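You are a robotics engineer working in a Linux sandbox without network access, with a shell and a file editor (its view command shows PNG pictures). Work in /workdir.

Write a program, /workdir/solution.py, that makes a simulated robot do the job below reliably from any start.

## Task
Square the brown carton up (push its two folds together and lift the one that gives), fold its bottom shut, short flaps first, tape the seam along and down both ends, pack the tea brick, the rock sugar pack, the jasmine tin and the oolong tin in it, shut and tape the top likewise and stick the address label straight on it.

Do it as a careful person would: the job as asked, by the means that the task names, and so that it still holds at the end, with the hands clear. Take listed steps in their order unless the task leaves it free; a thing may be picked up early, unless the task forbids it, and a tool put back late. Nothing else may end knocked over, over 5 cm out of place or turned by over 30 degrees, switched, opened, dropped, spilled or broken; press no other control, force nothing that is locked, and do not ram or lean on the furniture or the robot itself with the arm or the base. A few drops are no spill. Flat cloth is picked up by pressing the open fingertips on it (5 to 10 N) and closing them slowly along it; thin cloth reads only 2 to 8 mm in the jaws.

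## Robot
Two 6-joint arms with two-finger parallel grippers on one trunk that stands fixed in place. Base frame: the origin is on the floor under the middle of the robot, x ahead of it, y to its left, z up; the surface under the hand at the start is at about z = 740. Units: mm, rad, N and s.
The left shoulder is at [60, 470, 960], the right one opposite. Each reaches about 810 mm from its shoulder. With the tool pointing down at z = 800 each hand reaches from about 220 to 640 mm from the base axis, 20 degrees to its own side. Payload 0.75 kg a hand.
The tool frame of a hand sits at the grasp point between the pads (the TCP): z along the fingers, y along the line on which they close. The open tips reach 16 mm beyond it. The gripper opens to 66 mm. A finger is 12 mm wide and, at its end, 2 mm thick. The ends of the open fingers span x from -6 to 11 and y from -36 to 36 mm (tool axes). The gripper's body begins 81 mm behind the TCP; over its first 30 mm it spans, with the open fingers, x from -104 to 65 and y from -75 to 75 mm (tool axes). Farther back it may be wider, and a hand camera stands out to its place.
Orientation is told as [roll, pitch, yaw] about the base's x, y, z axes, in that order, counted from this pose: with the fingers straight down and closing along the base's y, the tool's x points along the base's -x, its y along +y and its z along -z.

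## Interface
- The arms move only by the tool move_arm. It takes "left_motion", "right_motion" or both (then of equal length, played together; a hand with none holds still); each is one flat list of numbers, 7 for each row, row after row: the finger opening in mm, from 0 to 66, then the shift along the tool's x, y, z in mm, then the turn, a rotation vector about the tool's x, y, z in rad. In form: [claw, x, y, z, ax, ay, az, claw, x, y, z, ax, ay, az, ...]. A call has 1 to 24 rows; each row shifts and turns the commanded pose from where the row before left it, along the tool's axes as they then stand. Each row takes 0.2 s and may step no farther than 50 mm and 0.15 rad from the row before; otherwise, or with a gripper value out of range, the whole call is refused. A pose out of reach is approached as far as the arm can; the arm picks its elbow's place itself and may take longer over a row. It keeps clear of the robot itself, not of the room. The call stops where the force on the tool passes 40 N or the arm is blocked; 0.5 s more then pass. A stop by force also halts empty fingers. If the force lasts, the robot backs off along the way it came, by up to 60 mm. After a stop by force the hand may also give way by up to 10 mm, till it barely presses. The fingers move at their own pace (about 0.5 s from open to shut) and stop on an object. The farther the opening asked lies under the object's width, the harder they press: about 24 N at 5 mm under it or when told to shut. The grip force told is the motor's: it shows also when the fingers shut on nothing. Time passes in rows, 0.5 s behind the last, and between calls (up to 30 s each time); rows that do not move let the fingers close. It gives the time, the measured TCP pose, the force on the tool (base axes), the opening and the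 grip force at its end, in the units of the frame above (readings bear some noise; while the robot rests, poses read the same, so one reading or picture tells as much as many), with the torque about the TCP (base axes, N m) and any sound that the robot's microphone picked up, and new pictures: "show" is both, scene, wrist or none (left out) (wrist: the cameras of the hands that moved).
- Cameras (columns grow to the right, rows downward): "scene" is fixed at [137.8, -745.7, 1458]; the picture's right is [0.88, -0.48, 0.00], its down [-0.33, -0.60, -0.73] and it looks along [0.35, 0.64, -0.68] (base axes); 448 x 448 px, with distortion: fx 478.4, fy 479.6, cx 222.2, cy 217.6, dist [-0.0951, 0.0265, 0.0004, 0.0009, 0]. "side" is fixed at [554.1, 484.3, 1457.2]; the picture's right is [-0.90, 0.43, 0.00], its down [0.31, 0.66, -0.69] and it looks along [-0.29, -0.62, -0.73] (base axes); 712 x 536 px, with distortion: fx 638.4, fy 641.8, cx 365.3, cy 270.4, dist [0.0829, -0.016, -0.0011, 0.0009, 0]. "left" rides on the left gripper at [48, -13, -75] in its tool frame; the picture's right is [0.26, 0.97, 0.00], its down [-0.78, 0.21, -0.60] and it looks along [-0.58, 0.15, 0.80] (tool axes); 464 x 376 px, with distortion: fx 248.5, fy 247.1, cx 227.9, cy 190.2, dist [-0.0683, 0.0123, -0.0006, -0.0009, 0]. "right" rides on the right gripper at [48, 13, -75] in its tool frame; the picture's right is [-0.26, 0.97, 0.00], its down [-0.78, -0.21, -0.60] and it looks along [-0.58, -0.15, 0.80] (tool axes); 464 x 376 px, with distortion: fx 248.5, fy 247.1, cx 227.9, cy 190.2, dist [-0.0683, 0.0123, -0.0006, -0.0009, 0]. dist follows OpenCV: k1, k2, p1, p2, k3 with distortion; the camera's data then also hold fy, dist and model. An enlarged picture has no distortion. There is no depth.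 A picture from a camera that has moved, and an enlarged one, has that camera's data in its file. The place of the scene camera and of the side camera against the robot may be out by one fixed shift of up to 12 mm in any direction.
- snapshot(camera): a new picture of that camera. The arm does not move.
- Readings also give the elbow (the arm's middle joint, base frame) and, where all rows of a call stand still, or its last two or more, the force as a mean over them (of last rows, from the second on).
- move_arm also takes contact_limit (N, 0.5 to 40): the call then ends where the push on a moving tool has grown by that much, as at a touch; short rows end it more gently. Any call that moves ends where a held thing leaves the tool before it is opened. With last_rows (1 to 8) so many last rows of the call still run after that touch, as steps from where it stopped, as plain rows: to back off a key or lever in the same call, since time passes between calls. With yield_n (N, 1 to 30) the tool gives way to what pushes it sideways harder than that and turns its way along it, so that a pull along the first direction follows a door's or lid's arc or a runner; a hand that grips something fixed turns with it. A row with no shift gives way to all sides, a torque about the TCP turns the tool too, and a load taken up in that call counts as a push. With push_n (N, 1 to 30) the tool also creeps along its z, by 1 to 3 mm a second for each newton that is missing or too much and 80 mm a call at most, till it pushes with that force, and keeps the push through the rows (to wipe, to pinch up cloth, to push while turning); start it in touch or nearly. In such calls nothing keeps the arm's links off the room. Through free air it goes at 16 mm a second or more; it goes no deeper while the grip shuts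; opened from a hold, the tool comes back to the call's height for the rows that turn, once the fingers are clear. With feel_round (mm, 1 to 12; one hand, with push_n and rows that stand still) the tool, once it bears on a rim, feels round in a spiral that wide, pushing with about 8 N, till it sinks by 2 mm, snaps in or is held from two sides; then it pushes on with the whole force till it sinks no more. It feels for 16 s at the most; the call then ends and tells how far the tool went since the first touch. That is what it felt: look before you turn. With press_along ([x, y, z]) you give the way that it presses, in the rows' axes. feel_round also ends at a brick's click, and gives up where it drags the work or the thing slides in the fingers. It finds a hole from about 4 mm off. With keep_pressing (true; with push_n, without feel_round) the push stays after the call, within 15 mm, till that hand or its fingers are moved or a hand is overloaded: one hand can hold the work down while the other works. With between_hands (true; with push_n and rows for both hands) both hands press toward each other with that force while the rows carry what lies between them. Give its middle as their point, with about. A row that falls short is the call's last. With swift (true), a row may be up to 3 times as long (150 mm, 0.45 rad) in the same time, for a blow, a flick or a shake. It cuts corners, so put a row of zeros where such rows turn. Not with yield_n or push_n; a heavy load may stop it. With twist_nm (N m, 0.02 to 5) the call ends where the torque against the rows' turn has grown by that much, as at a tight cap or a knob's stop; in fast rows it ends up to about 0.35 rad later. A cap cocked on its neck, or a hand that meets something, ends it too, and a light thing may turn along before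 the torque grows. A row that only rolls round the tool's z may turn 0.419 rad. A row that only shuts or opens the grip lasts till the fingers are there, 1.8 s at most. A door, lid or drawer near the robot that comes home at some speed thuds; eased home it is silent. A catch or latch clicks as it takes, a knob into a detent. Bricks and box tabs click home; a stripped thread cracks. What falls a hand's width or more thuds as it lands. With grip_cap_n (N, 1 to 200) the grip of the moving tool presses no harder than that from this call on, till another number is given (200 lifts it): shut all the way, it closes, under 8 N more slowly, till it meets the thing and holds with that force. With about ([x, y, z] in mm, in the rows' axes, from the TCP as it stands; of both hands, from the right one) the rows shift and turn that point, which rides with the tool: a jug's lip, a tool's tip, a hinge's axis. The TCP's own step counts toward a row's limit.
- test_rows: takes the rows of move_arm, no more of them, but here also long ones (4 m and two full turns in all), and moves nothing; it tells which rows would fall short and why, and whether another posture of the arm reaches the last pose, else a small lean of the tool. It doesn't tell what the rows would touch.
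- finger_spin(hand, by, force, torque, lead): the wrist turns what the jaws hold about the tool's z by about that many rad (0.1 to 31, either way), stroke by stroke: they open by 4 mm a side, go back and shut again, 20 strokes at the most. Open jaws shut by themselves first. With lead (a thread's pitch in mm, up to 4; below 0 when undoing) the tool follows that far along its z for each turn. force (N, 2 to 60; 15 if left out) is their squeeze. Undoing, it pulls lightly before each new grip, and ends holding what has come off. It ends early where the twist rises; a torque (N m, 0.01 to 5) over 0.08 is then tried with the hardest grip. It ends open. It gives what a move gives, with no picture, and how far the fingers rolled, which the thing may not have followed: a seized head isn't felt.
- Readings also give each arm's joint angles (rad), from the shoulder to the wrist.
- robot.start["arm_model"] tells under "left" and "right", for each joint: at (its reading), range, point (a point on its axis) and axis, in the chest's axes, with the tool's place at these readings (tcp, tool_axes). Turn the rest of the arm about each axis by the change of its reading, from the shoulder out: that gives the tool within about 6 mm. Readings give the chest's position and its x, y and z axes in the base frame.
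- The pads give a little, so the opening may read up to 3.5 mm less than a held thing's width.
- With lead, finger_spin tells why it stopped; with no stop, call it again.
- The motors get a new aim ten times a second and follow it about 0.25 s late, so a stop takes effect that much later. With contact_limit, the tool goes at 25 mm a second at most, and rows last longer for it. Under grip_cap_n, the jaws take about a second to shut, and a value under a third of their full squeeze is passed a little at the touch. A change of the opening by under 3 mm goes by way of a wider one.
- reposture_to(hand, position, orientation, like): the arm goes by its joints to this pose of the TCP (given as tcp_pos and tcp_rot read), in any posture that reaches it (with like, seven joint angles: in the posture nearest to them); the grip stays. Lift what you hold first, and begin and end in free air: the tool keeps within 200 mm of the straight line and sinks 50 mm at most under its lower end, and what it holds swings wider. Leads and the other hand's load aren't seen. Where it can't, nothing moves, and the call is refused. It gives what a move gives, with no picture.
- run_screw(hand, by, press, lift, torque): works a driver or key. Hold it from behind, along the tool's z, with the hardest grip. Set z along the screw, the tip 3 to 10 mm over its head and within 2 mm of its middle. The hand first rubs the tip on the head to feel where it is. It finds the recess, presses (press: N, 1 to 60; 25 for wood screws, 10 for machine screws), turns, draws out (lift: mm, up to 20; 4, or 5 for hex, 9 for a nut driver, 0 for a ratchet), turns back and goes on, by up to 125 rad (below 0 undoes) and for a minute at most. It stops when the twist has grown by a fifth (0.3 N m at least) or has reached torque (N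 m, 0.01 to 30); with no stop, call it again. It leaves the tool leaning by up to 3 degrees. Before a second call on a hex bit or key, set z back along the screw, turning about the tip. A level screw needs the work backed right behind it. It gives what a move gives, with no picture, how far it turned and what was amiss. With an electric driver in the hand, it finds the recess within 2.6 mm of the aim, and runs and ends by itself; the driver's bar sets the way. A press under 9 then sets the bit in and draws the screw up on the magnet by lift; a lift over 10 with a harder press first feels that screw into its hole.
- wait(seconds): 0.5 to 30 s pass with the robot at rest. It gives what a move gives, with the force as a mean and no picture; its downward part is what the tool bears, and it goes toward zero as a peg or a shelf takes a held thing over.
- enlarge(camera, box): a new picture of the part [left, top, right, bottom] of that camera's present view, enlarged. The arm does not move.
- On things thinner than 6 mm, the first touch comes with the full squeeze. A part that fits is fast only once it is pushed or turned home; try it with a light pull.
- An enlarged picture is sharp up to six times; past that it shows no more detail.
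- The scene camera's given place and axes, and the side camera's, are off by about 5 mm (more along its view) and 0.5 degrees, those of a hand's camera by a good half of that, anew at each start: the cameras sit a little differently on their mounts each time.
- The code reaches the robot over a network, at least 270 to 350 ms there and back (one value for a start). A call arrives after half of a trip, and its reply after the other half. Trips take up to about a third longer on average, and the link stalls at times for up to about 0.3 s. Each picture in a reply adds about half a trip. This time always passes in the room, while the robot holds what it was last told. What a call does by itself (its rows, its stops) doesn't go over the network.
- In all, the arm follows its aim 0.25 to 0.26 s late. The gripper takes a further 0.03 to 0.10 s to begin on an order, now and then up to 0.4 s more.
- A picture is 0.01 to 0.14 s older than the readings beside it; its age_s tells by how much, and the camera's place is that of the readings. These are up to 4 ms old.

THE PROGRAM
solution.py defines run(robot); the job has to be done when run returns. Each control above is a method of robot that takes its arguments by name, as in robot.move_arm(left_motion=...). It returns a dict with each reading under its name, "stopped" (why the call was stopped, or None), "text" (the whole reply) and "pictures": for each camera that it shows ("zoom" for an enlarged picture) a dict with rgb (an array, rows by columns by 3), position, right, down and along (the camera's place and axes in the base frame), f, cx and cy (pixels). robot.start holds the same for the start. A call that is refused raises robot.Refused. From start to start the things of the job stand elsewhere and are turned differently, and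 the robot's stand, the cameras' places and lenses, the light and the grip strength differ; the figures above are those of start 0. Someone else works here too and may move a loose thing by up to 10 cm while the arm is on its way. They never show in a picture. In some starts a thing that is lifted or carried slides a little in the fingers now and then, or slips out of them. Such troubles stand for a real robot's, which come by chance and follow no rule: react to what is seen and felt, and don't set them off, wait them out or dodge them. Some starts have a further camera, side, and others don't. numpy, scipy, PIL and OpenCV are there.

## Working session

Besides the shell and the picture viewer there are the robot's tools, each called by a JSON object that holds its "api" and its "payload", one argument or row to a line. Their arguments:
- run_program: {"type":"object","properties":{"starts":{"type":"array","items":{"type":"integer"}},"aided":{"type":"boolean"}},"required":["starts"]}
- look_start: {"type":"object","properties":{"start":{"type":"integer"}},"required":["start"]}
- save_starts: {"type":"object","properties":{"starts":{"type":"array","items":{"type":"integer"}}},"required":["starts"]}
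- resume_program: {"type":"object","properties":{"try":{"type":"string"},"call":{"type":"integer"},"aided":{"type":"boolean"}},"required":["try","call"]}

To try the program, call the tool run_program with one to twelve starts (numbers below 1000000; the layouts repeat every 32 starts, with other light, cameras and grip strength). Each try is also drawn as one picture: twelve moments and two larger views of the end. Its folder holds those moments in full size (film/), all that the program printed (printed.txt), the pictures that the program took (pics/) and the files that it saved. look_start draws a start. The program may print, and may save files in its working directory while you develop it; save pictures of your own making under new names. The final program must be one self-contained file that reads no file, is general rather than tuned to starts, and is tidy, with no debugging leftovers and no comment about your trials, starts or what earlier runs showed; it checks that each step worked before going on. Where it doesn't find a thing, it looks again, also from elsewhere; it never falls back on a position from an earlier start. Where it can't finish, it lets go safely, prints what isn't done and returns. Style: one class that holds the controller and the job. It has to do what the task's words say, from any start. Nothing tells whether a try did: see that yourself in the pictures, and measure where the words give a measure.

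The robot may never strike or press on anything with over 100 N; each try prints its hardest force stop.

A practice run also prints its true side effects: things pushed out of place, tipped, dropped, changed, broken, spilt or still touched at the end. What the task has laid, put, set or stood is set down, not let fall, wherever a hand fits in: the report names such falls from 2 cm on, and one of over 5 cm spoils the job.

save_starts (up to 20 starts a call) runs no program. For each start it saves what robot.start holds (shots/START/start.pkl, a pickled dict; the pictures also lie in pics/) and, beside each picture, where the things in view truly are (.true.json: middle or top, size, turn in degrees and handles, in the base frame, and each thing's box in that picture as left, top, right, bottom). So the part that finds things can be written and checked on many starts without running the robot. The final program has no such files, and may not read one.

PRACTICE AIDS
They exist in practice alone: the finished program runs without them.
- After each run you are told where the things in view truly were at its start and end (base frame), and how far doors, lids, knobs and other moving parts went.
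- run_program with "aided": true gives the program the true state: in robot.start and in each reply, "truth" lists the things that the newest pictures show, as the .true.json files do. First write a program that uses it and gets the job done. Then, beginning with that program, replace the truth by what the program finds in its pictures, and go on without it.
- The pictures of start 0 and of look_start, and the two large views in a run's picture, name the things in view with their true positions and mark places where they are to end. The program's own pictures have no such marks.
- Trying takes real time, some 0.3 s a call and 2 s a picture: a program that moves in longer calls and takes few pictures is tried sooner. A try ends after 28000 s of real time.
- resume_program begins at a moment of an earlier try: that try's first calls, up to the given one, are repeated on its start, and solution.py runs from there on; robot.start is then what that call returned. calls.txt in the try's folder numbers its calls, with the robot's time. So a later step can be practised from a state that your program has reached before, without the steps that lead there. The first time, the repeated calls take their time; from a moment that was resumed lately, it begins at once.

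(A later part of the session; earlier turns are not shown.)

```bash
cd /workdir; cat src/a_base.py
```

```text
"""Makes up a carton, packs it, tapes it and labels it with two arms.

The cameras and the arms are first calibrated against each other on the flat carton. Every later step fits a model of
the thing that it handles to new pictures, acts, and checks the outcome. Lengths are in mm, joint angles in rad and
all other angles in degrees.
"""
from types import SimpleNamespace

import cv2
import numpy as np
from scipy.optimize import least_squares
from scipy.sparse.csgraph import dijkstra
from scipy.spatial.transform import Rotation

X, Y, Z = np.eye(3)
TABLE = 740.0
HANDS = ('left', 'right')
OTHER = {'left': 'right', 'right': 'left'}


class Trouble(Exception):
    """A step did not go as it should."""


# ---------------------------------------------------------------------------------------------------------- geometry

def unit(v):
    return np.asarray(v, float) / np.linalg.norm(v)


def sin(degrees):
    return np.sin(np.radians(degrees))


def cos(degrees):
    return np.cos(np.radians(degrees))


def heading(degrees):
    return np.array([cos(degrees), sin(degrees), 0.0])


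def bearing(v):
    return np.degrees(np.arctan2(v[1], v[0]))


def wrap(angle, period=360.0):
    return (angle + period / 2) % period - period / 2


def rotation(vector):
    return Rotation.from_rotvec(vector).as_matrix()


def rotation_vector(matrix):
    return Rotation.from_matrix(matrix).as_rotvec()


def turn(axis, degrees):
    return rotation(unit(axis) * np.radians(degrees))


def spin(axis, radians):
    """Rotation matrices about the coordinate axis with that index, for an array of angles."""
    i, j = (axis + 1) % 3, (axis + 2) % 3
    m = np.zeros(np.shape(radians) + (3, 3))
    m[..., axis, axis] = 1
    m[..., i, i] = m[..., j, j] = np.cos(radians)
    m[..., j, i] = np.sin(radians)
    m[..., i, j] = -m[..., j, i]
    return m


def frame(z, x):
    """Axes with that z, and an x as near to the given one as can be."""
    z = unit(z)
    x = unit(x - z * np.dot(x, z))
    return np.column_stack([x, np.cross(z, x), z])


def lean(azimuth, tilt, roll=0.0):
    """Tool axes: the fingers point down, tilted toward the azimuth; without a roll they close level."""
    ahead = heading(azimuth)
    return frame(ahead * sin(tilt) - Z * cos(tilt), -ahead * cos(tilt) - Z * sin(tilt)) @ turn(Z, roll)


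def by_tip(point, axes, tip=(2.5, 0.0, 16.0)):
    """The tool pose that puts a point of the hand (the shut fingertips if none is named) at that place."""
    return point - axes @ tip, axes


def shifted(pose, by):
    return pose[0] + by, pose[1]


def backed(pose, distance):
    return shifted(pose, -pose[1][:, 2] * distance)


def grid(low, high, counts=(2, 2, 2)):
    lines = [np.linspace(a, b, n) for a, b, n in zip(low, high, counts)]
    return np.stack(np.meshgrid(*lines, indexing='ij'), -1).reshape(-1, len(lines))


def drum(x, y, radius, low, high):
    return np.array([heading(a) * radius + [x, y, z] for a in range(0, 360, 18) for z in (low, high)])


def placed(points, place):
    """Points of a thing that stands on the table at (x, y, yaw)."""
    return points @ spin(2, np.radians(place[2])).T + [place[0], place[1], TABLE]


def block(place, low, high):
    """An obstacle: the box between two corners, given in the axes of a thing at that place."""
    low, high = np.array(low, float), np.array(high, float)
    return placed((low + high) / 2, place), turn(Z, place[2]), (high - low) / 2


def distance_to(box, points):
    centre, axes, half = box
    out = np.abs((points - centre) @ axes) - half
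    return np.linalg.norm(np.maximum(out, 0), axis=-1) + np.minimum(out.max(-1), 0)


# ---------------------------------------------------------------------------------------------------------- the arms

SHOULDER = {'left': np.array([60.0, 470.0, 960.0]), 'right': np.array([60.0, -470.0, 960.0])}
MIRROR = {'left': np.array([-1.0, 1, 1, -1, 1, -1]), 'right': np.ones(6)}
UPPER_ARM, FOREARM, HAND_LENGTH, ELBOW_OFFSET = 305.85, 300.0, 199.74, 0.196
JOINT_LOW = np.array([-3.054, -1.815, 0.035, -3.054, -1.833, -3.054])
JOINT_HIGH = np.array([3.054, 1.222, 3.107, 3.054, 2.199, 3.054])
ROBOT_BODY = [block((0, 0, 0), (-200, -650, -300), (168, 650, 93))] + [
    block((60, y, 0), (-75, -75, 90), (75, 75, 240)) for y in (-470, 470)]
WIDE = 66.0


def forward(hand, joints):
    """TCP, tool axes, elbow and wrist, for one set of joint angles or an array of them."""
    q = np.moveaxis(joints * MIRROR[hand], -1, 0)
    waist = spin(2, q[0])
    elbow = SHOULDER[hand] + (waist @ spin(1, q[1] + ELBOW_OFFSET))[..., 2] * UPPER_ARM
    forearm = waist @ spin(1, q[1] + q[2])
    wrist = elbow + forearm[..., 2] * FOREARM
    axes = forearm @ spin(2, q[3]) @ spin(1, q[4]) @ spin(2, q[5])
    return wrist + axes[..., 2] * HAND_LENGTH, axes, elbow, wrist


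def inverse(hand, position, axes, flipped=False):
    """Joint angles for tool poses, with the elbow up, and how much reach is left."""
    to_wrist = position - axes[..., 2] * HAND_LENGTH - SHOULDER[hand]
    span = np.linalg.norm(to_wrist, axis=-1)
    d = np.minimum(span, UPPER_ARM + FOREARM - 0.05)
    slope = np.arccos(to_wrist[..., 2] / span)
    waist = np.arctan2(to_wrist[..., 1], to_wrist[..., 0])
    shoulder = slope - np.arccos((UPPER_ARM ** 2 + d * d - FOREARM ** 2) / (2 * UPPER_ARM * d)) - ELBOW_OFFSET
    pitch = slope + np.arccos((FOREARM ** 2 + d * d - UPPER_ARM ** 2) / (2 * FOREARM * d))
    m = np.swapaxes(spin(2, waist) @ spin(1, pitch), -1, -2) @ axes
    s = -1 if flipped else 1
    wrist = (np.arctan2(s * m[..., 1, 2], s * m[..., 0, 2]), s * np.arccos(np.clip(m[..., 2, 2], -1, 1)),
             np.arctan2(s * m[..., 2, 1], -s * m[..., 2, 0]))
    return np.stack([waist, shoulder, pitch - shoulder, *wrist], -1) * MIRROR[hand], UPPER_ARM + FOREARM - span


def hand_points(gap):
    """Points on the fingers, the slide, the two cameras and the motor, in tool axes."""
    fingers = [grid((-3 - 24 * t, gap / 2, 16 - 62 * t), (8 + 11 * t, gap / 2 + 2 + 24 * t, 16 - 62 * t), (2, 2, 1))
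               * [1, side, 1] for t in (0, 0.3, 0.65, 1) for side in (-1, 1)]
    return np.vstack(fingers + [grid((-20, -75, -98), (20, 75, -72), (2, 5, 2)),
                                grid((-108, -21, -133), (-65, 21, -93)),
                                grid((62, -24, -92), (62, 24, -72), (1, 2, 2)),
                                grid((-40, -25, -165), (20, 25, -125))])


def arm_spheres(hand, joints, points):
    """Centres and radii that stand for an arm with those points on its tool."""
    tcp, axes, elbow, wrist = forward(hand, joints)
    links = [wrist + axes[..., 2] * 35] + [wrist + (elbow - wrist) * t for t in (0, 0.2, 0.4, 0.6, 0.8, 1)]
    centres = np.concatenate([tcp[..., None, :] + points @ np.swapaxes(axes, -1, -2), np.stack(links, -2)], -2)
    return centres, np.r_[np.zeros(len(points)), np.full(len(links), 36.0)]
```

```bash
cd /workdir; cat src/b_vision.py
```

```text
# -------------------------------------------------------------------------------------------- shapes of the things
# A shape is a list of convex parts, each given by its corners.

HALF_LONG, HALF_WIDE, FLAP, BOARD = 111.5, 81.5, 80.0, 3.0      # the carton: to the middle of its walls; its card
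HINGE_SHORT, HINGE_LONG = 47.0, 50.5                            # from the middle of the walls to the flaps' hinges
GOODS = {'tea brick': (85, 52, 26), 'rock sugar pack': (75, 50, 36),
         'jasmine tin': (54, 54, 40), 'oolong tin': (54, 54, 40)}
LABEL_HEIGHT = 75.0


def flat_shape():
    """The flat carton; x runs from the fold that stays to the one that gives."""
    parts = []
    for x, z, half, hinge, slope in ((-80, 1.5, 110, HINGE_LONG, 0), (110, 4.75, 80, HINGE_SHORT, -2),
                                     (-110, 8, 80, HINGE_SHORT, -2), (80, 11, 110, HINGE_LONG, 0)):
        panels = [grid((-half, -hinge, -1.5), (half, hinge, 1.5))]
        panels += [grid((3.7 - half, side * hinge, -1.5), (half - 3.7, side * (hinge + FLAP), 1.5)) for side in (-1, 1)]
        parts += [panel @ turn(Y, slope).T + [x, 0, z] for panel in panels]
    return parts


def tube_shape(upper, lower, shear=0.0):
    """The squared carton about the middle of its walls, with x along its length and z up its walls.

    The flaps' angles run from 0 (open) to 90 (shut), in the order +x, -x, +y, -y.
    """
    parts = []
    for k, (out, reach, half, hinge) in enumerate(((X, HALF_LONG, 80, HINGE_SHORT), (-X, HALF_LONG, 80, HINGE_SHORT),
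                                                   (Y, HALF_WIDE, 110, HINGE_LONG), (-Y, HALF_WIDE, 110, HINGE_LONG))):
        along = np.cross(Z, out)
        parts.append(grid((-1.5, -half, -hinge), (1.5, half, hinge)) @ [out, along, Z] + out * reach)
        for up, angle in ((Z, upper[k]), (-Z, lower[k])):
            axes = [out * cos(angle) + up * sin(angle), along, up * cos(angle) - out * sin(angle)]
            parts.append(grid((-1.5, 3.7 - half, 0), (1.5, half - 3.7, FLAP)) @ axes + out * reach + up * hinge)
    return [part @ [X, X * sin(shear) + Y * cos(shear), Z] for part in parts]


def goods_shape(name):
    length, width, height = GOODS[name]
    if length == width:
        return [drum(0, 0, width / 2, 0, height)]
    return [grid((-length / 2, -width / 2, 0), (length / 2, width / 2, height))]


def gun_shape():
    """The roll and the handle of the tape gun as it lies; x runs from the middle of the handle to the nose."""
    return [drum(130, 26, 54, 5, 53), grid((-60, -10, 17), (70, 10, 41))]


def label_shape():
    return [grid((-50, -35, 0), (50, 35, 0.2))]


# ------------------------------------------------------------------------------------------------------------ pictures

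def chroma(rgb):
    """Warmth, greenness and brightness of each pixel."""
    r, g, b = np.moveaxis(np.log(cv2.GaussianBlur(rgb, (0, 0), 0.8).astype(np.float32) + 2), -1, 0)
    return r - b, g - (r + b) / 2, np.exp((r + g + b) / 3)


def project(view, points, pose=None):
    position, axes = pose or view.pose
    local = (points - position) @ axes
    depth = np.maximum(local[..., 2], 5)
    x, y = local[..., 0] / depth, local[..., 1] / depth
    k1, k2, p1, p2 = view.distortion[:4]
    r2 = np.minimum(x * x + y * y, 2.5)
    radial = 1 + k1 * r2 + k2 * r2 * r2
    bent = x * radial + 2 * p1 * x * y + p2 * (r2 + 2 * x * x), y * radial + p1 * (r2 + 2 * y * y) + 2 * p2 * x * y
    return np.stack(bent, -1) * view.focal + view.centre


def sample(image, pixels):
    """The image's values at those pixels; zero outside of it."""
    flat = pixels.reshape(-1, 2).astype(np.float32)
    padded = np.pad(flat, ((0, -len(flat) % 1024), (0, 0))).reshape(-1, 1024, 2)
    values = cv2.remap(image.astype(np.float32, copy=False), padded, None, cv2.INTER_LINEAR)
    return values.reshape(-1, *image.shape[2:])[:len(flat)].reshape(pixels.shape[:-1] + image.shape[2:])


def make_view(picture):
    distortion = picture.get('dist')
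    axes = np.column_stack([picture['right'], picture['down'], picture['along']])
    told = np.array(picture['position'], float), Rotation.from_matrix(axes).as_matrix()
    return SimpleNamespace(rgb=picture['rgb'], told=told, pose=told, size=np.array(picture['rgb'].shape[1::-1]),
                           distortion=np.zeros(4) if distortion is None else distortion,
                           focal=np.array([picture['f'], picture.get('fy') or picture['f']]),
                           centre=np.array([picture['cx'], picture['cy']]) - 0.5)


def table_tint(view):
    """The table's chroma in this picture: that of the coolest part of what lies where the table is."""
    pixels = project(view, grid((290, -700, TABLE), (600, 400, TABLE), (40, 90, 1)))
    values = sample(np.dstack(chroma(view.rgb)), pixels[((pixels > 0) & (pixels < view.size - 1)).all(1)])
    if len(values) < 200:
        return None
    values = values[values[:, 2] >= np.percentile(values[:, 2], 40)]
    return np.median(values[values[:, 0] <= np.percentile(values[:, 0], 35)], 0)


def colour_masks(rgb, tint):
    """Which pixels may belong to what, judged by their colour against the table's."""
    warm, green, light = chroma(rgb)
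    warm, green, light = warm - tint[0], green - tint[1], light / tint[2]
    table = (warm < 0.1) & (np.abs(green) < 0.09) & (light > 0.3)
    grey = (np.abs(warm - 0.25) < 0.17) & (np.abs(green) < 0.09)
    return {'table': table,
            'coloured': ~table & ~grey & (light > 0.15),
            'dark': grey & (light < 0.8),
            'white': grey & (light > 1.1),
            'card': (warm > 0.62) & (warm < 1.12) & (np.abs(green - 0.06) < 0.09) & (light > 0.25),
            'red': (warm > 0.9) & (green < -0.2),
            'orange': (warm > 1.15) & (green > -0.12),
            'tea brick': (warm > 0.44) & (warm < 0.7) & (np.abs(green - 0.04) < 0.07) & (light > 0.95),
            'rock sugar pack': (warm > 1.15) & (green > -0.12),
            'jasmine tin': (green > 0.2) & (warm < 0.65),
            'oolong tin': (green < -0.15) & (warm < 0.85)}


def outline(view, parts):
    """Points on a shape's silhouette, as weights of its corners, with their pixels and outward normals."""
    corners = np.vstack(parts)
    local = (corners - view.pose[0]) @ view.pose[1]
    if local[:, 2].min() < 15:
        return np.zeros((0, len(corners))), np.zeros((0, 2)), np.zeros((0, 2))
    plain = (local[:, :2] / local[:, 2:] * view.focal).astype(np.float32)
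    covered = np.zeros(view.size[::-1], np.uint8)
    weights, pixels, normals, first = [], [], [], 0
    for part in parts:
        ring = first + cv2.convexHull(plain[first:first + len(part)], returnPoints=False).ravel()
        ahead = np.roll(ring, -1)
        lengths = np.linalg.norm(plain[ahead] - plain[ring], axis=1)
        counts = np.clip(lengths / 5, 1, 40).astype(int)
        side = np.repeat(np.arange(len(ring)), counts)
        t = np.concatenate([(np.arange(n) + 0.5) / n for n in counts])[:, None]
        begin, end = np.eye(len(corners))[ring[side]], np.eye(len(corners))[ahead[side]]
        mix = begin * (1 - t) + end * t
        here = project(view, mix @ corners)
        tangent = project(view, (mix + 0.01 * (end - begin)) @ corners) - here
        rim = np.clip(np.vstack([here, project(view, part)]), -3000, 3000)
        cv2.fillConvexPoly(covered, cv2.convexHull((rim * 8).astype(np.int32)), 1, shift=3)
        keep = lengths[side] > (3 if len(part) > 8 else 9)
        weights.append(mix[keep])
        pixels.append(here[keep])
        normals.append((tangent[:, ::-1] * [1, -1] / (np.linalg.norm(tangent, axis=1)[:, None] + 1e-9))[keep])
        first += len(part)
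    weights, pixels, normals = np.vstack(weights), np.vstack(pixels), np.vstack(normals)
    if not len(pixels):
        return weights, pixels, normals
    free = ((pixels > 3) & (pixels < view.size - 4)).all(1)
    for step in (1.8, 5):
        free &= sample(covered, pixels + normals * step) < 0.3
    return weights[free], pixels[free], normals[free]


def find_edges(view, pixels, normals, reach, inside, outside):
    """Seeks along each normal for a step from the inside colour to an outside one: where found, and at what pixel."""
    if not len(pixels):
        return np.zeros(0, bool), pixels
    steps = np.arange(-2 * int(reach) - 11, 2 * int(reach) + 12) / 2
    line = pixels[:, None] + normals[:, None] * steps[:, None]
    colour = sample(view.rgb, line)
    within, beyond = sample(view.masks[inside], line), sample(sum(view.masks[name] for name in outside), line)
    middle = np.arange(11, len(steps) - 11)

    def mean(values, low, high):
        return np.mean([values[:, middle + k] for k in range(low, high)], 0)

    contrast = mean(colour, -3, 0) - mean(colour, 1, 4)
    axis = np.array([1, 0, -1]) if inside == 'card' else None
    strength = np.linalg.norm(contrast, axis=2) if axis is None else contrast @ axis
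    strength *= (mean(within, -9, -2) > 0.6) & (mean(beyond, 4, 11) > 0.55)
    best = (strength * (1 - 0.3 * (steps[middle] / (reach + 1)) ** 2)).argmax(1)
    rows = np.arange(len(pixels))
    near = middle[best][:, None] + np.arange(-4, 5)
    slope = colour[rows[:, None], near - 1] - colour[rows[:, None], near + 1]
    weight = np.maximum((slope * (contrast[rows, best][:, None] if axis is None else axis)).sum(2), 0) ** 2 + 1e-9
    return strength[rows, best] > 4, pixels + normals * ((weight * steps[near]).sum(1) / weight.sum(1))[:, None]


def match(view, parts, reach, inside='card', outside=('table',)):
    """The edges in a picture that answer a shape's silhouette, sought that many mm to either side."""
    weights, pixels, normals = outline(view, parts)
    scale = view.focal[0] / np.linalg.norm(np.vstack(parts).mean(0) - view.pose[0])
    found, edges = find_edges(view, pixels, normals, np.clip(reach * scale, 2, 30), inside, outside)
    return SimpleNamespace(view=view, weights=weights[found], edges=edges[found], normals=normals[found], scale=scale,
                           sought=len(pixels))


def misses(edges, corners, pose=None):
    """By how many mm the silhouette misses each edge."""
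    return ((project(edges.view, edges.weights @ corners, pose) - edges.edges) * edges.normals).sum(1) / edges.scale


def fit(views, shape, guess, spread, reaches=(14, 7, 3), **colours):
    """Fits the numbers of a shape to its silhouettes: the numbers, and the share of the outline that agrees."""
    guess, spread = np.array(guess, float), np.array(spread, float)
    change = np.zeros(len(guess))
    for reach in reaches:
        parts = shape(guess + change * spread)
        matches = [match(view, parts, reach, **colours) for view in views]

        def errors(c):
            corners = np.vstack(shape(guess + c * spread))
            return np.concatenate([misses(edges, corners) for edges in matches] + [c])

        result = least_squares(errors, change, loss='cauchy', f_scale=max(1.2, reach / 4), max_nfev=12)
        change = result.x
    agreeing = (np.abs(result.fun[:-len(guess)]) < 2.5).sum()
    return guess + change * spread, agreeing / max(1, sum(edges.sought for edges in matches))


def search(views, colour, points, places, around=None):
    """Of the places (x, y, yaw), the one where a thing's points show its colour best, and how well (up to 1).

    A point that shows the table counts against a place, and so does the colour at the points around the thing.
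    """
    axes = np.swapaxes(spin(2, np.radians(places[:, 2])), 1, 2)
    origins = np.c_[places[:, :2], np.full(len(places), TABLE)][:, None]
    scores = np.zeros(len(places))
    for view in views:
        own = cv2.blur(view.masks[colour].astype(np.float32), (3, 3))
        scores += sample(own - view.masks['table'], project(view, points @ axes + origins)).mean(1)
        if around is not None:
            scores -= sample(own, project(view, around @ axes + origins)).mean(1)
    return places[scores.argmax()], scores.max() / len(views)


def places_near(place, distance, angle, counts):
    return grid((-distance, -distance, -angle), (distance, distance, angle), counts) + place[:3]


def nudged(pose, change):
    return pose[0] + pose[1] @ change[:3], pose[1] @ rotation(change[3:])


def sight(view, parts):
    """Corrects the pose of a picture's camera, which may be several degrees out, by a carton at a known place."""
    corners, start = np.vstack(parts), view.pose
    weights, pixels, normals = (a[::2] for a in outline(view, parts))
    if len(pixels) < 20:
        return
    contrast = cv2.blur(view.masks['card'].astype(np.float32) - view.masks['table'], (5, 5))
    shifts, middle, best = grid((-60, -60), (60, 60), (31, 31))[:, None], pixels.mean(0), -np.inf
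    for angle in np.radians(np.arange(-9, 10, 3)):
        tried = (pixels - middle) @ spin(2, angle)[:2, :2] + middle + shifts
        score = (sample(contrast, tried - normals * 6) - sample(contrast, tried + normals * 6)).mean(1)
        if score.max() > best:
            best, found = score.max(), tried[score.argmax()]
    edges = SimpleNamespace(view=view, weights=weights, edges=found, normals=normals, scale=1.0)
    change = np.zeros(6)
    for reach, slack in ((18, 1), (9, 10), (5, 15), (3, 15)):
        spread = np.array([slack] * 3 + [0.1] * 3)
        change = spread * least_squares(lambda c: np.r_[misses(edges, corners, nudged(start, c * spread)), c],
                                        change / spread, loss='soft_l1', max_nfev=10).x
        view.pose = nudged(start, change)
        edges = match(view, parts, reach)
```

```bash
cd /workdir; cat dev/lib1.py; cat dev/lib2.py; wc dev/*.py
```

```text
from lib0 import *
SH={'left':np.array([60.,470,960]),'right':np.array([60.,-470,960])}
SG={'left':-1.,'right':1.}
LO=np.array([-3.054,-1.815,0.035,-3.054,-1.833,-3.054]); HI=np.array([3.054,1.222,3.107,3.054,2.199,3.054])
def Rz(a): c,s=np.cos(a),np.sin(a); return np.array([[c,-s,0],[s,c,0],[0,0,1.]])
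def Ry(a): c,s=np.cos(a),np.sin(a); return np.array([[c,0,s],[0,1.,0],[-s,0,c]])
def Rx(a): c,s=np.cos(a),np.sin(a); return np.array([[1.,0,0],[0,c,-s],[0,s,c]])
def wrap(a): return (a+np.pi)%(2*np.pi)-np.pi
D=np.radians
def fk(h,q):
    g=SG[h]; A=Rz(g*q[0]); E=SH[h]+A@Ry(q[1]+.196)@[0,0,305.85]; F=A@Ry(q[1]+q[2]); W=E+F@[0,0,300.]
    R=F@Rz(g*q[3])@Ry(q[4])@Rz(g*q[5]); return W+R@[0,0,199.74],R,E,W
def ik(h,p,R,flip=False):
    """joints, and the margin of reach (mm)"""
    g=SG[h]; w=np.asarray(p)-199.74*R[:,2]-SH[h]; d=np.linalg.norm(w); m=605.85-d; d=min(d,605.8)
    a0=np.arctan2(w[1],w[0]); th=np.arctan2(np.hypot(w[0],w[1]),w[2])
    a=np.arccos(np.clip((305.85**2+d*d-300**2)/(2*305.85*d),-1,1)); b=np.arccos(np.clip((300**2+d*d-305.85**2)/(600*d),-1,1))
    q1=th-a-.196; q2=th+b-q1
    M=(Rz(a0)@Ry(q1+q2)).T@R; q4=np.arccos(np.clip(M[2,2],-1,1)); q3=np.arctan2(M[1,2],M[0,2]); q5=np.arctan2(M[2,1],-M[2,0])
    if flip: q3,q4,q5=wrap(q3+np.pi),-q4,wrap(q5+np.pi)
    return np.array([g*a0,q1,q2,g*q3,q4,g*q5]),m
def q6(r,h): q=r[h+'_joint angles']; return np.array([q[0],q[1],q[3],q[4],q[5],q[6]])
def torpy(R): return Rot.from_matrix(R@R0.T).as_euler('xyz')
class Halt(Exception): pass
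class B(Bot):
    def plan(s,h,ways,step,turn,ns=None):
        p0,Rc=s.cmd[h]; out=[]; cnt=[]
        for k,(p,R,gap) in enumerate(ways):
            p=np.array(p,float); w=lg(Rc.T@R)
            n=ns[k] if ns else max(1,int(np.ceil(max(np.linalg.norm(p-p0)/step,np.linalg.norm(w)/turn))))
            cnt.append(n)
            for i in range(n):
                out.append((p0+(p-p0)*(i+1)/n,Rc@rv(w*(i+1)/n),gap))
            p0,Rc=p,R
        return out,cnt
    def move(s,step=40,turn=.13,hold=0,**kw):
        """left=/right=: list of (p,R[,gap])"""
        W={}
        for h in('left','right'):
            if h in kw:
                w=kw.pop(h); w=[w] if isinstance(w,tuple) else w; L=[]; Rl=s.cmd[h][1]
                for t in w:
                    if len(t)>2 and t[2] is not None: s.gap[h]=t[2]
                    Rl=Rl if len(t)<2 or t[1] is None else t[1]
                    L.append((t[0],Rl,s.gap[h]))
                W[h]=L
        ns=np.max([s.plan(h,W[h],step,turn)[1] for h in W],0).tolist()
        P={h:s.plan(h,W[h],step,turn,ns)[0] for h in W}
        for h in P:
            P[h]+=[P[h][-1]]*hold
            for p,R,g in P[h]:
                q,m=ik(h,p,R)
                if ik(h,p,R,True)[0][4]<-.1 and s.last[h+'_joint angles'][5]<0: q=ik(h,p,R,True)[0]
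                if m<3 or (q<LO).any() or (q>HI).any(): print('REACH',h,p,q,round(m)); break
        n=len(P[h]); show=kw.pop('show',None)
        for i in range(0,n,24):
            a=dict(kw)
            if show and i+24>=n: a['show']=show
            for h in P:
                p0,Rc=s.cmd[h]; rows=[]
                for p,R,g in P[h][i:i+24]:
                    rows+=[g,*(Rc.T@(p-p0)),*lg(Rc.T@R)]; p0,Rc=p,R
                a[h+'_motion']=[float(v) for v in rows]; s.cmd[h]=(p0,Rc)
            s.last=s.r.move_arm(**a); s.n+=1
            if s.last['stopped'] or 'short' in s.last['text']:
                print('STOP',str(s.last['stopped'])[8:70],[l for l in s.last['text'].split('\n') if 'short' in l] or '')
                for h in P: s.cmd[h]=s.pose(h)
                if s.strict: s.r.snapshot(camera='scene'); raise Halt()
                break
        return s.last
    n=0; strict=True
    def grip(s,h,gap,**kw): return s.move(**{h:(*s.cmd[h],gap)},**kw)
    def by(s,h,d,**kw): return s.move(**{h:(s.cmd[h][0]+d,s.cmd[h][1])},**kw)
    def to(s,h,p,R=None,gap=None,**kw): return s.move(**{h:(p,R,gap)},**kw)
    def fix(s,h,p,R=None,n=2,tol=1.5,**kw):
        for i in range(n):
            pm,Rm=s.pose(h); e=np.array(p)-pm
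            if np.linalg.norm(e)<tol: break
            s.to(h,s.cmd[h][0]+e,s.cmd[h][1] if R is None else R@Rm.T@s.cmd[h][1],**kw)
    def sync(s,h,p,R):
        s.last=s.r.reposture_to(hand=h,position=[float(v) for v in p],orientation=[float(v) for v in torpy(R)],like=s.last[h+'_joint angles']); s.cmd[h]=(np.array(p,float),R)
    def rep(s,h,tag=''):
        p,R=s.pose(h); pc,Rc=s.cmd[h]; L=s.last
        print(tag,h[0],'t',L['clock'],'p',p.round(1),'e',(p-pc).round(1),'r',np.degrees(lg(R@Rc.T)).round(1),'F',L[h+'_force'],'M',L[h+'_moment'],'g',L[h+'_finger_gap'],L[h+'_grasp_force'],[l for l in L['text'].split('\n') if 'sound' in l or 'heard' in l] or '')
    def tr(s,*names,r=None):
        T=truth(r or s.last)
        for n in names:
            if n=='carton':
                c=T.get('brown carton'); 
                print('   carton',c and (c['centre'],c['yaw'],c['tilt']),' '.join(''.join(w[0] for w in k.split()[2:4]).upper()+'=%g'%t['now'] for k,t in sorted(T.items()) if 'now' in t and abs(t['now'])>.5))
            else:
                for k,t in T.items():
                    if n in k: print('  ',{a:b for a,b in t.items() if a not in('box',)})
    def q(s,h):
        qm=q6(s.last,h); c=[ik(h,*s.cmd[h],flip=f)[0] for f in(False,True)]
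        return min(c,key=lambda q:np.abs(q-qm).sum())
    def jways(s,h,p,R,gap=None,flip=False):
        q0=s.q(h); q1,m=ik(h,p,R,flip)
        if m<3 or (q1<LO).any() or (q1>HI).any(): print('REACH jmove',h,q1,m)
        n=1
        while True:
            W=[fk(h,q0+(q1-q0)*i/n)[:2] for i in range(n+1)]
            if all(np.linalg.norm(a[0]-b[0])<39 and np.linalg.norm(lg(a[1].T@b[1]))<.125 for a,b in zip(W,W[1:])): break
            n+=1
        return [(a,b,gap) for a,b in W[1:]]
    def jmove(s,h,p,R,gap=None,flip=False,**kw): return s.move(**{h:s.jways(h,p,R,gap,flip)},**kw)
Z=np.array([0,0,1.]); X=np.array([1.,0,0]); Y=np.array([0,1.,0])
def tcp(tip,R,off=(2.5,0,16)): return np.array(tip,float)-R@np.array(off)
import glob,os,copy
class Proxy:
    def __init__(s,b,robot): s.b=b; s.robot=robot; s.start=robot.start; s.Refused=robot.Refused
    def __getattr__(s,k):
        def f(**a):
            s.b.calls+=1
            s.b.log[s.b.calls-1]=s.b.log.get(s.b.calls-1) or copy.deepcopy((s.b.cmd,s.b.gap))
            r=getattr(s.robot,k)(**a)
            s.b.T.update(truth(r))
            if 'left_force' in r and not r.get('stopped'): s.b.data=getattr(s.b,'data',[])+[(copy.deepcopy(s.b.cmd),{x:y for x,y in r.items() if x.startswith(('left','right'))})]; pickle.dump(s.b.data,open('data.pkl','wb'))
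            s.b.log[s.b.calls]=copy.deepcopy((s.b.cmd,s.b.gap)); pickle.dump(s.b.log,open('state.pkl','wb'))
            return r
        return f
def start(robot,resume=None):
    b=B(robot); b.T=truth(robot.start); b.calls=0; b.log={}; b.r=Proxy(b,robot)
    if resume:
        f=glob.glob(f'/workdir/runs/{resume[0]:03d}_*/state.pkl'); b.calls=resume[1]
        if f:
            b.log={k:v for k,v in pickle.load(open(f[0],'rb')).items() if k<=resume[1]}; b.cmd,b.gap=copy.deepcopy(b.log[resume[1]])
    return b
def lean(az,tilt,side='cam_up'):
    """tool pointing down, leaning by tilt (deg) toward azimuth az (deg); fingers close sideways"""
    h=np.array([np.cos(D(az)),np.sin(D(az)),0]); z=h*np.sin(D(tilt))-Z*np.cos(D(tilt)); y=np.cross(Z,h)
    return frame(z,y=y if side=='d405_up' else -y)
ROLLER=np.array([235,-33.5,0])
def gunframe(az,phi):
    """hanging gun: tool points level toward azimuth az; phi as for a top surface"""
    w=-np.array([np.cos(D(az)),np.sin(D(az)),0]); t=np.cross(w,Z); f=D(phi)
    u=np.cos(f)*Z-np.sin(f)*t; v=np.sin(f)*Z+np.cos(f)*t
    return np.column_stack([u,v,w])
def gunpose(P,G,g=(50,0,0)): return np.array(P,float)+G@(np.array(g)-ROLLER),G@np.diag([-1.,1,-1])
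def zoom(b,P,half=45,cam='scene'):
    c=b.r.start['pictures'].get(cam) or CAMS[cam]; u,v=proj(c,np.array(P,float))[0]; h,w=c['rgb'].shape[:2]
    u=min(max(u,half),w-half); v=min(max(v,half),h-half)
    return b.r.enlarge(camera=cam,box=[int(u-half),int(v-half),int(u+half),int(v+half)])
CAMS=pickle.load(open('/workdir/shots/7/start.pkl','rb'))['pictures']
def gunrep(b):
    t=truth(b.last).get('red tape gun')
    if not t: return print('   no gun')
    d=np.array(t['centre'])-t['handles'][0]; print('   gun c',t['centre'],'d',d,'tilt',t['tilt'],'foot',t['foot_top_z'][0])

def guarded(f):
    def run(robot):
        try: f(robot)
        except Halt: print('HALT')
    return run
def cframe(b):
    """middle (z=0), long axis (right->left wall), short axis"""
    T=truth(b.last); g=lambda n: np.array(T['brown carton'+n]['centre'])*[1,1,0]
    if 'brown carton left wall' in T and 'brown carton right wall' in T:
        a=unit(g(' left wall')-g(' right wall')); c=(g(' left wall')+g(' right wall'))/2
    else:
        y=D(T['brown carton']['yaw']); a=-np.array([np.cos(y),np.sin(y),0]); c=np.array(T['brown carton inside']['top'])*[1,1,0]
    if a[1]<0: a=-a
    return c,a,np.cross(a,Z)
def azi(v): return np.degrees(np.arctan2(v[1],v[0]))
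def cframe2(b):
    """middle, axis toward the left wall, axis toward the back wall"""
    T=truth(b.last); g=lambda n: np.array(T['brown carton'+n]['centre'])*[1,1,0]
    a=unit(g(' left wall')-g(' right wall')); c=(g(' left wall')+g(' right wall'))/2
    return c,a,unit(g(' back wall')-c)
from lib1 import *
def corners(lo,hi,n=(2,2,2)):
    return np.stack(np.meshgrid(*[np.linspace(a,b,k) for a,b,k in zip(lo,hi,n)],indexing='ij'),-1).reshape(-1,3)
def handpts(gap):
    g=gap/2
    return np.vstack([corners([-3,-g-2,16],[8,g+2,16],(2,2,1)),corners([-15,-g-14,-15],[14,g+14,-15],(2,2,1)),corners([-27,-g-26,-46],[19,g+26,-46],(2,3,1)),
        corners([-20,-75,-98],[20,75,-72],(2,5,2)),corners([-108,-21,-133],[-65,21,-93]),corners([42,-24,-92],[62,24,-72]),corners([-40,-25,-215],[25,25,-125],(2,2,3))])
def armpts(h,q,gap,load=None):
    p,R,E,W=fk(h,q); P=handpts(gap)
    if load is not None: P=np.vstack([P,load])
    F=W+np.outer([.15,.3,.45,.6],E-W)
    return np.vstack([p+P@R.T,F-Z*35,F])
def boxdist(P,box):
    c,a,half=box; d=P-c; q=np.abs(np.c_[d@a,d@np.cross(a,Z),d[:,2]])-half
    return (np.linalg.norm(np.maximum(q,0),axis=1)+np.minimum(q.max(1),0)).min()
def cbox(c,a,top,half=(112,82)): return (np.array([c[0],c[1],(740+top)/2]),a,np.array([*half,(top-740)/2]))
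def okq(q,m): return m>6 and (q>LO+.02).all() and (q<HI-.02).all()
def transit(b,h,p,R,gap=None,boxes=(),load=None,margin=30,flip=False,**kw):
    p=np.array(p,float); p0,R0_=b.cmd[h]; g=max(b.gap[h],gap or 0); q0=b.q(h); q1,m=ik(h,p,R,flip)
    if not okq(q1,m): print('TRANSIT goal bad',h,q1,m)
    clear=lambda q:min([boxdist(armpts(h,q,g,load),B) for B in boxes]+[armpts(h,q,g,load)[:,2].min()-740])
    def legs(p,R,q):
        out=[]; f=q[4]<0; c0=clear(q); home=unit((SH[h]-p)*[1,1,0])
        for d in[0*Z]+[u*Z-r*R[:,2]+s*home for u in(0,50,100,160) for r in(0,50,100) for s in(0,80,160) if u+r+s]:
            Q=[ik(h,p+d*t,R,f) for t in(.33,.66,1)]
            if all(okq(*k) and np.abs(k[0]-q).max()<1.3 and clear(k[0])>min(margin,c0)-2 for k in Q) or not d.any(): out.append((np.linalg.norm(d),p+d,Q[-1][0],clear(Q[-1][0])))
        return out
    A,Bb=legs(p0,R0_,q0),legs(p,R,q1); best=None
    for la,lb in sorted(((x,y) for x in A for y in Bb),key=lambda t:t[0][0]+t[1][0]):
        n=int(np.abs(lb[2]-la[2]).max()/.08)+2; need=min(margin,la[3]-2,lb[3]-2); c=1e9
        for i in np.argsort(np.abs(np.arange(n+1)-n/2)):
            c=min(c,clear(la[2]+(lb[2]-la[2])*i/n))
            if c<need: break
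        if c>=need: best=la,lb; break
    if best is None: print('TRANSIT no way'); raise Halt()
    la,lb=best; ways=[]
    if la[0]: ways.append((la[1],R0_))
    qa,qb=la[2],lb[2]; n=1
    while True:
        W=[fk(h,qa+(qb-qa)*i/n)[:2] for i in range(n+1)]
        if all(np.linalg.norm(x[0]-y[0])<39 and np.linalg.norm(lg(x[1].T@y[1]))<.125 for x,y in zip(W,W[1:])): break
        n+=1
    ways+=[(x,y,gap) for x,y in W[1:]]
    if lb[0]: ways.append((p,R,gap))
    return b.move(**{h:ways},**kw)
B.transit=transit
def rep2(b,tag=''):
    L=b.last; print(b.calls,tag,L['left_force'],L['right_force'],(b.pose('left')[0]-b.cmd['left'][0]).round(),(b.pose('right')[0]-b.cmd['right'][0]).round(),L['left_finger_gap'],L['right_finger_gap'],end=''); b.tr('carton')
B.rep2=rep2
GUNPTS=np.vstack([[[130+54*np.cos(t),26+54*np.sin(t),w] for t in np.arange(0,6.28,.785) for w in(-29,29)],[[u,v,w] for u,v in((247,-33),(235,-45),(224,-9),(-60,0)) for w in(-29,29)]])
def gunload(g): return (GUNPTS-g)*[-1,1,-1]
def gripR(tilt): return Ry(-D(tilt))@np.diag([-1.,1,-1])
def gunpose2(P,G,g,tilt): return np.array(P,float)+G@(np.array(g)-ROLLER),G@gripR(tilt)
def gunload2(g,tilt): return (GUNPTS-g)@gripR(tilt)
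GR=np.diag([1.,-1,-1])
def gunpose3(P,G,g): return np.array(P,float)+G@(np.array(g)-ROLLER),G@GR
def repost(b,h,p,R,flip):
    q,m=ik(h,p,R,flip)
    b.last=b.r.reposture_to(hand=h,position=[float(v) for v in p],orientation=[float(v) for v in torpy(R)],like=[float(v) for v in(q[0],q[1],0,*q[2:])]); b.cmd[h]=(np.array(p,float),R)
def jpath(h,qs,gap=None,step=39,turn=.125):
    ways=[]
    for qa,qb in zip(qs,qs[1:]):
        qa,qb=np.array(qa),np.array(qb); n=1
        while True:
            W=[fk(h,qa+(qb-qa)*i/n)[:2] for i in range(n+1)]
            if all(np.linalg.norm(x[0]-y[0])<step and np.linalg.norm(lg(x[1].T@y[1]))<turn for x,y in zip(W,W[1:])): break
            n+=1
        ways+=[(x,y,gap) for x,y in W[1:]]
    return ways
from scipy.optimize import least_squares
def truegun(b,G0):
    t=truth(b.last).get('red tape gun')
    if not t: return None
    o=np.array(t['handles'][0],float); d=np.array(t['centre'])-o
    def f(w):
        G=rv(w)@G0; u=G[:,0]
        return np.r_[G@[93.5,17.25,0]-d,(np.degrees(np.arccos(np.clip(G[2,2],-1,1)))-t['tilt'])*1.5,wrap(np.arctan2(u[1],u[0])-D(t['yaw']))*np.hypot(u[0],u[1])*100]
    G=rv(least_squares(f,np.zeros(3)+.01).x)@G0
    return o,G
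def gunin(b,c,a):
    p,R=b.pose('right'); k=truegun(b,R@GR)
    if k is None: return print('no gun')
    o,G=k; r=o+G@ROLLER-c; n=np.cross(a,Z)
    print('   grip',((p-o)@G).round(1),'rot',np.degrees(lg(GR@R.T@G)).round(1),'roller a,n,z',np.array([r@a,r@n,r[2]]).round(1))
    return o,G
def rep3(b,tag=''):
    L=b.last; T=truth(L); c=T.get('brown carton')
    print(b.calls,tag,'F',L['left_force'],L['right_force'],'lag',(b.pose('left')[0]-b.cmd['left'][0]).round(),(b.pose('right')[0]-b.cmd['right'][0]).round(),'gap',L['left_finger_gap'],L['right_finger_gap'],c and (c['centre'],c['yaw'],c['tilt']),[l for l in L['text'].split('\n') if 'sound' in l or 'heard' in l] or '')
B.rep3=rep3
def gun4(b,c,a,tag=''):
    p,R=b.pose('right'); k=truegun(b,R@GR); L=b.last; T=truth(L); C=T.get('brown carton')
    if k is None: return print('no gun')
    o,G=k; r=o+G@ROLLER-c; n=np.cross(a,Z); u=G[:,0]
    print(b.calls,tag,'F',np.array([np.dot(L['right_force'],v) for v in(a,n,Z)]).round(),'rot',np.degrees(lg(GR@R.T@G)).round(),'roller',np.array([r@a,r@n,r[2]]).round(),'phi',round(np.degrees(np.arctan2(-u@a,u[2]))%360),C and C['centre'],*[l for l in L['text'].split('\n') if 'heard' in l])
   36   155  2302 dev/e1.py
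   12    37   708 dev/fing.py
   38   117  2011 dev/geo.py
   54   163  2705 dev/lib0.py
  169   664  9382 dev/lib1.py
   94   376  5811 dev/lib2.py
   19    59  1021 dev/maps.py
   23    84  1269 dev/maps2.py
   14    37   633 dev/sheet.py
   14    55   707 dev/tab.py
   84   273  5488 dev/vis.py
   21    56  1181 dev/viz.py
  578  2076 33218 total
```

```bash
cd /workdir; cat dev/lib0.py; for r in 010 012 023 027; do echo "#### $r"; cat runs/${r}_start7/solution.py; done
```

```text
import numpy as np, json, pickle
from scipy.spatial.transform import Rotation as Rot
np.set_printoptions(precision=2,suppress=True,linewidth=200)
R0=np.diag([-1.,1,-1])
def rv(v): return Rot.from_rotvec(np.asarray(v,float)).as_matrix()
def lg(R): return Rot.from_matrix(R).as_rotvec()
def rpy(a): return Rot.from_euler('xyz',a).as_matrix()@R0
def unit(v): v=np.asarray(v,float); return v/np.linalg.norm(v)
def frame(z,y=None,x=None):
    z=unit(z)
    if y is not None:
        y=np.asarray(y,float); y=unit(y-z*(y@z)); x=np.cross(y,z)
    else:
        x=np.asarray(x,float); x=unit(x-z*(x@z)); y=np.cross(z,x)
    return np.column_stack([x,y,z])
class Bot:
    def __init__(s,robot):
        s.r=robot; s.last=robot.start
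        s.cmd={h:s.pose(h) for h in('left','right')}
        s.gap={h:66. for h in('left','right')}
    def pose(s,h): return np.array(s.last[h+'_tcp_pos'],float),rpy(s.last[h+'_tcp_rot'])
    def rows(s,h,p,R,n,gap):
        p0,Rc=s.cmd[h]; w=lg(Rc.T@R); out=[]
        for i in range(n):
            Ri=Rc@rv(w*i/n)
            out.append([gap,*(Ri.T@(p-p0)/n),*(w/n)])
        return out
    def go(s,h,p,R=None,gap=None,step=40,turn=.13,**kw):
        p=np.array(p,float); p0,Rc=s.cmd[h]
        if R is None: R=Rc
        if gap is not None: s.gap[h]=gap
        n=max(1,int(np.ceil(max(np.linalg.norm(p-p0)/step,np.linalg.norm(lg(Rc.T@R))/turn))))
        rows=s.rows(h,p,R,n,s.gap[h])
        for i in range(0,n,24):
            s.last=s.r.move_arm(**{h+'_motion':[float(v) for r in rows[i:i+24] for v in r]},**kw)
        s.cmd[h]=(p,R)
        return s.last
    def rep(s,h,tag=''):
        p,R=s.pose(h); pc,Rc=s.cmd[h]
        print(tag,h,'t',s.last['clock'],'pos',p,'err',p-pc,'rot',np.degrees(lg(R@Rc.T)),'F',s.last[h+'_force'],'gap',s.last[h+'_finger_gap'],s.last['stopped'])
CAM={'left':(np.array([48.,-13,-75]),np.array([[.26,.97,0],[-.78,.21,-.6],[-.58,.15,.8]])),
     'right':(np.array([48.,13,-75]),np.array([[-.26,.97,0],[-.78,-.21,-.6],[-.58,-.15,.8]]))}
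def lookpose(h,target,d,dist,xhint,pix=(0,-.3)):
    """tool pose that puts target on a camera ray pointing along d"""
    c,A=CAM[h]; ray=unit(A.T@np.array([pix[0],pix[1],1.]))
    R=frame(d,x=xhint)@frame(ray,x=[1,0,0]).T
    return np.array(target,float)-unit(d)*dist-R@c,R
def truth(r): return {t['name']:t for t in r.get('truth',[])}
def proj(cam,P):
    P=np.atleast_2d(P)-cam['position']; z=P@cam['along']; x=P@cam['right']/z; y=P@cam['down']/z
    if cam.get('dist') is not None:
        k1,k2,p1,p2,k3=cam['dist']; r2=x*x+y*y; k=1+k1*r2+k2*r2*r2+k3*r2**3
        x,y=x*k+2*p1*x*y+p2*(r2+2*x*x),y*k+p1*(r2+2*y*y)+2*p2*x*y
    return np.c_[cam['cx']+cam['f']*x,cam['cy']+cam.get('fy',cam['f'])*y]
#### 010
import sys; sys.path.insert(0,'/workdir/dev')
from lib1 import *
def run(robot):
    b=B(robot)
    RL=frame([0,-np.sin(D(25)),-np.cos(D(25))],y=[-1,0,0])
    b.jmove('left',tcp([420,-66,880],RL),RL,66); b.to('left',tcp([420,-66,730],RL),RL,66,step=15); b.rep('left')
    b.by('left',[0,-10,0],step=4); b.rep('left')
    for tilt,hz in((0,2),(22,0),(22,3),(22,6),(22,9)):
        RR=frame([0,np.sin(D(tilt)),-np.cos(D(tilt))],y=[1,0,0])
        c=truth(b.last)['brown carton']; yC=c['centre'][1]-270; x=c['centre'][0]
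        b.jmove('right',tcp([x,yC-22,850],RR),RR,0); b.to('right',tcp([x,yC-22,732],RR),RR,0,step=15)
        p=b.pose('right')[0]; b.rep('right')
        b.by('right',Z*(hz+8)); b.fix('right',p+Z*hz,tol=.7,n=3); b.rep('right',(tilt,hz))
        b.by('right',[0,55,0],step=6,show='scene'); b.rep('right'); b.rep('left');b.tr('carton')
        b.by('right',[0,0,25],step=2); b.rep('right'); b.tr('carton')
        if truth(b.last)['brown carton back wall']['now']<177: break
        b.by('right',[0,0,-23],step=4); b.by('right',[0,-50,0],step=10); b.by('right',Z*80)
#### 012
import sys; sys.path.insert(0,'/workdir/dev')
from lib1 import *
def run(robot):
    b=start(robot,(10,30))
    RL=frame([0,-np.sin(D(25)),-np.cos(D(25))],y=[-1,0,0]); RR=frame([0,np.sin(D(22)),-np.cos(D(22))],y=[1,0,0])
    b.cmd={'left':(np.array([420,-67,743.4]),RL),'right':(np.array([414.6,-443.2,789.9]),RR)}; b.gap['right']=0
    yB=-294
    def arc(a,r,**k):
        b.to('right',tcp([412,yB-r*np.cos(D(a))-5,743+r*np.sin(D(a))],RR),step=6,**k); b.rep('right',a); b.tr('carton')
    for a,r in((25,150),(40,150),(55,150),(70,148),(80,146)): arc(a,r)
    b.by('left',[0,20,15]); b.by('left',[0,150,120],show='scene'); b.tr('carton')
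    for a,r in((90,146),(100,146),(110,146),(120,146),(130,146),(140,146)): arc(a,r,**({'show':'scene'} if a in(110,140) else {}))
    for a,r in((125,150),(110,160),(95,170)): arc(a,r)
    b.by('right',[0,-40,30],step=10,show='scene');  b.tr('carton')
    b.last=b.r.wait(seconds=25); b.tr('carton')
#### 023
import sys; sys.path.insert(0,'/workdir/dev')
from lib1 import *
@guarded
def run(robot):
    b=start(robot,(12,48))
    A=Rz(D(3)); E=np.array([419,-167,740.])+A@[131,0,0]
    R=A@Ry(D(10))@frame([1,0,0],y=[0,0,-1]); off=A@[-262+15,-12,166]
    b.by("right",[-120,0,80]); b.jmove('right',E+off-R[:,2]*55,R,55); b.fix('right',E+off-R[:,2]*55,n=1); b.by('right',R[:,2]*55,step=15,show='both'); b.grip('right',0); b.rep('right'); b.tr('carton')
    e=A@Y
    for a in(15,30,45,60,75,90):
        Q=rv(e*D(a)); E2=E+A@[-a/90*230,0,0]+Z*8
        b.to('right',E2+Q@off,rv(e*D(a*8/9))@R,step=15,turn=.08,**({'show':'scene'} if a in(45,90) else {})); b.rep('right',a); b.tr('carton')
    b.by('right',[0,0,-8]); b.grip('right',40); b.by('right',[0,0,60],show='scene'); b.tr('carton')
#### 027
import sys; sys.path.insert(0,'/workdir/dev')
from lib1 import *
@guarded
def run(robot):
    b=start(robot,(24,82))
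    b.move(left=(b.cmd['left'][0]+[-40,180,60],),right=(b.cmd['right'][0]+[0,-70,10],)); b.r.snapshot(camera='scene'); b.tr('carton')
    c,a,n=cframe(b)
    R=frame(-Z,y=n); p=c-n*78.5+Z*990
    b.by('right',[0,0,100]); b.jmove('right',p+Z*60,R,50); b.fix('right',p+Z*60,n=1); b.by('right',-Z*60,step=20); b.grip('right',0,show='scene')
    b.by('right',Z*18); Q=Rz(D(15)); R2=Q@frame(-Z,y=X); p2=np.array([370,-135,990.])-Q@X*78.5
    b.to('right',p2+Z*18,R2); b.fix('right',p2+Z*12,n=1); b.by('right',-Z*12); b.grip('right',40); b.by('right',Z*60,show='scene'); b.tr('carton')
    c,e,n=cframe(b); print(c,e)
    def pose(s,al,r,ln,out=0):
        R=lean(azi(e)-180*(s>0),ln,'d405_up'); al=D(al)
        tip=c+Z*918+s*e*(110+out-r*np.sin(al))+Z*r*np.cos(al)+3*(s*e*(np.cos(al)-1)+Z*np.sin(al))
        return tcp(tip,R),R
    b.by('right',[0,-150,0])
    b.jmove('left',*pose(1,0,60,50,30),0); b.jmove('right',*pose(-1,0,60,50,30),0); b.r.snapshot(camera='scene')
    def both(a,r,ln,out=0,**k):
        b.move(left=pose(1,a,r,ln,out),right=pose(-1,a,r,ln,out),step=8,**k); L=b.last
        print(a,L['left_force'],L['right_force'],(b.pose('left')[0]-b.cmd['left'][0]).round(),(b.pose('right')[0]-b.cmd['right'][0]).round(),end=''); b.tr('carton')
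    for a,r,ln in((45,55,45),(70,50,45),(90,42,42),(115,42,38),(90,42,42),(50,50,45),(15,50,45),(70,45,45),(110,42,38),(135,46,33),(150,55,28)): both(a,r,ln,**({'show':'scene'} if a==150 else {}))
    for a,r,ln in((120,42,35),(80,42,42),(40,50,45)): both(a,r,ln,**({'show':'scene'} if a==40 else {}))
```

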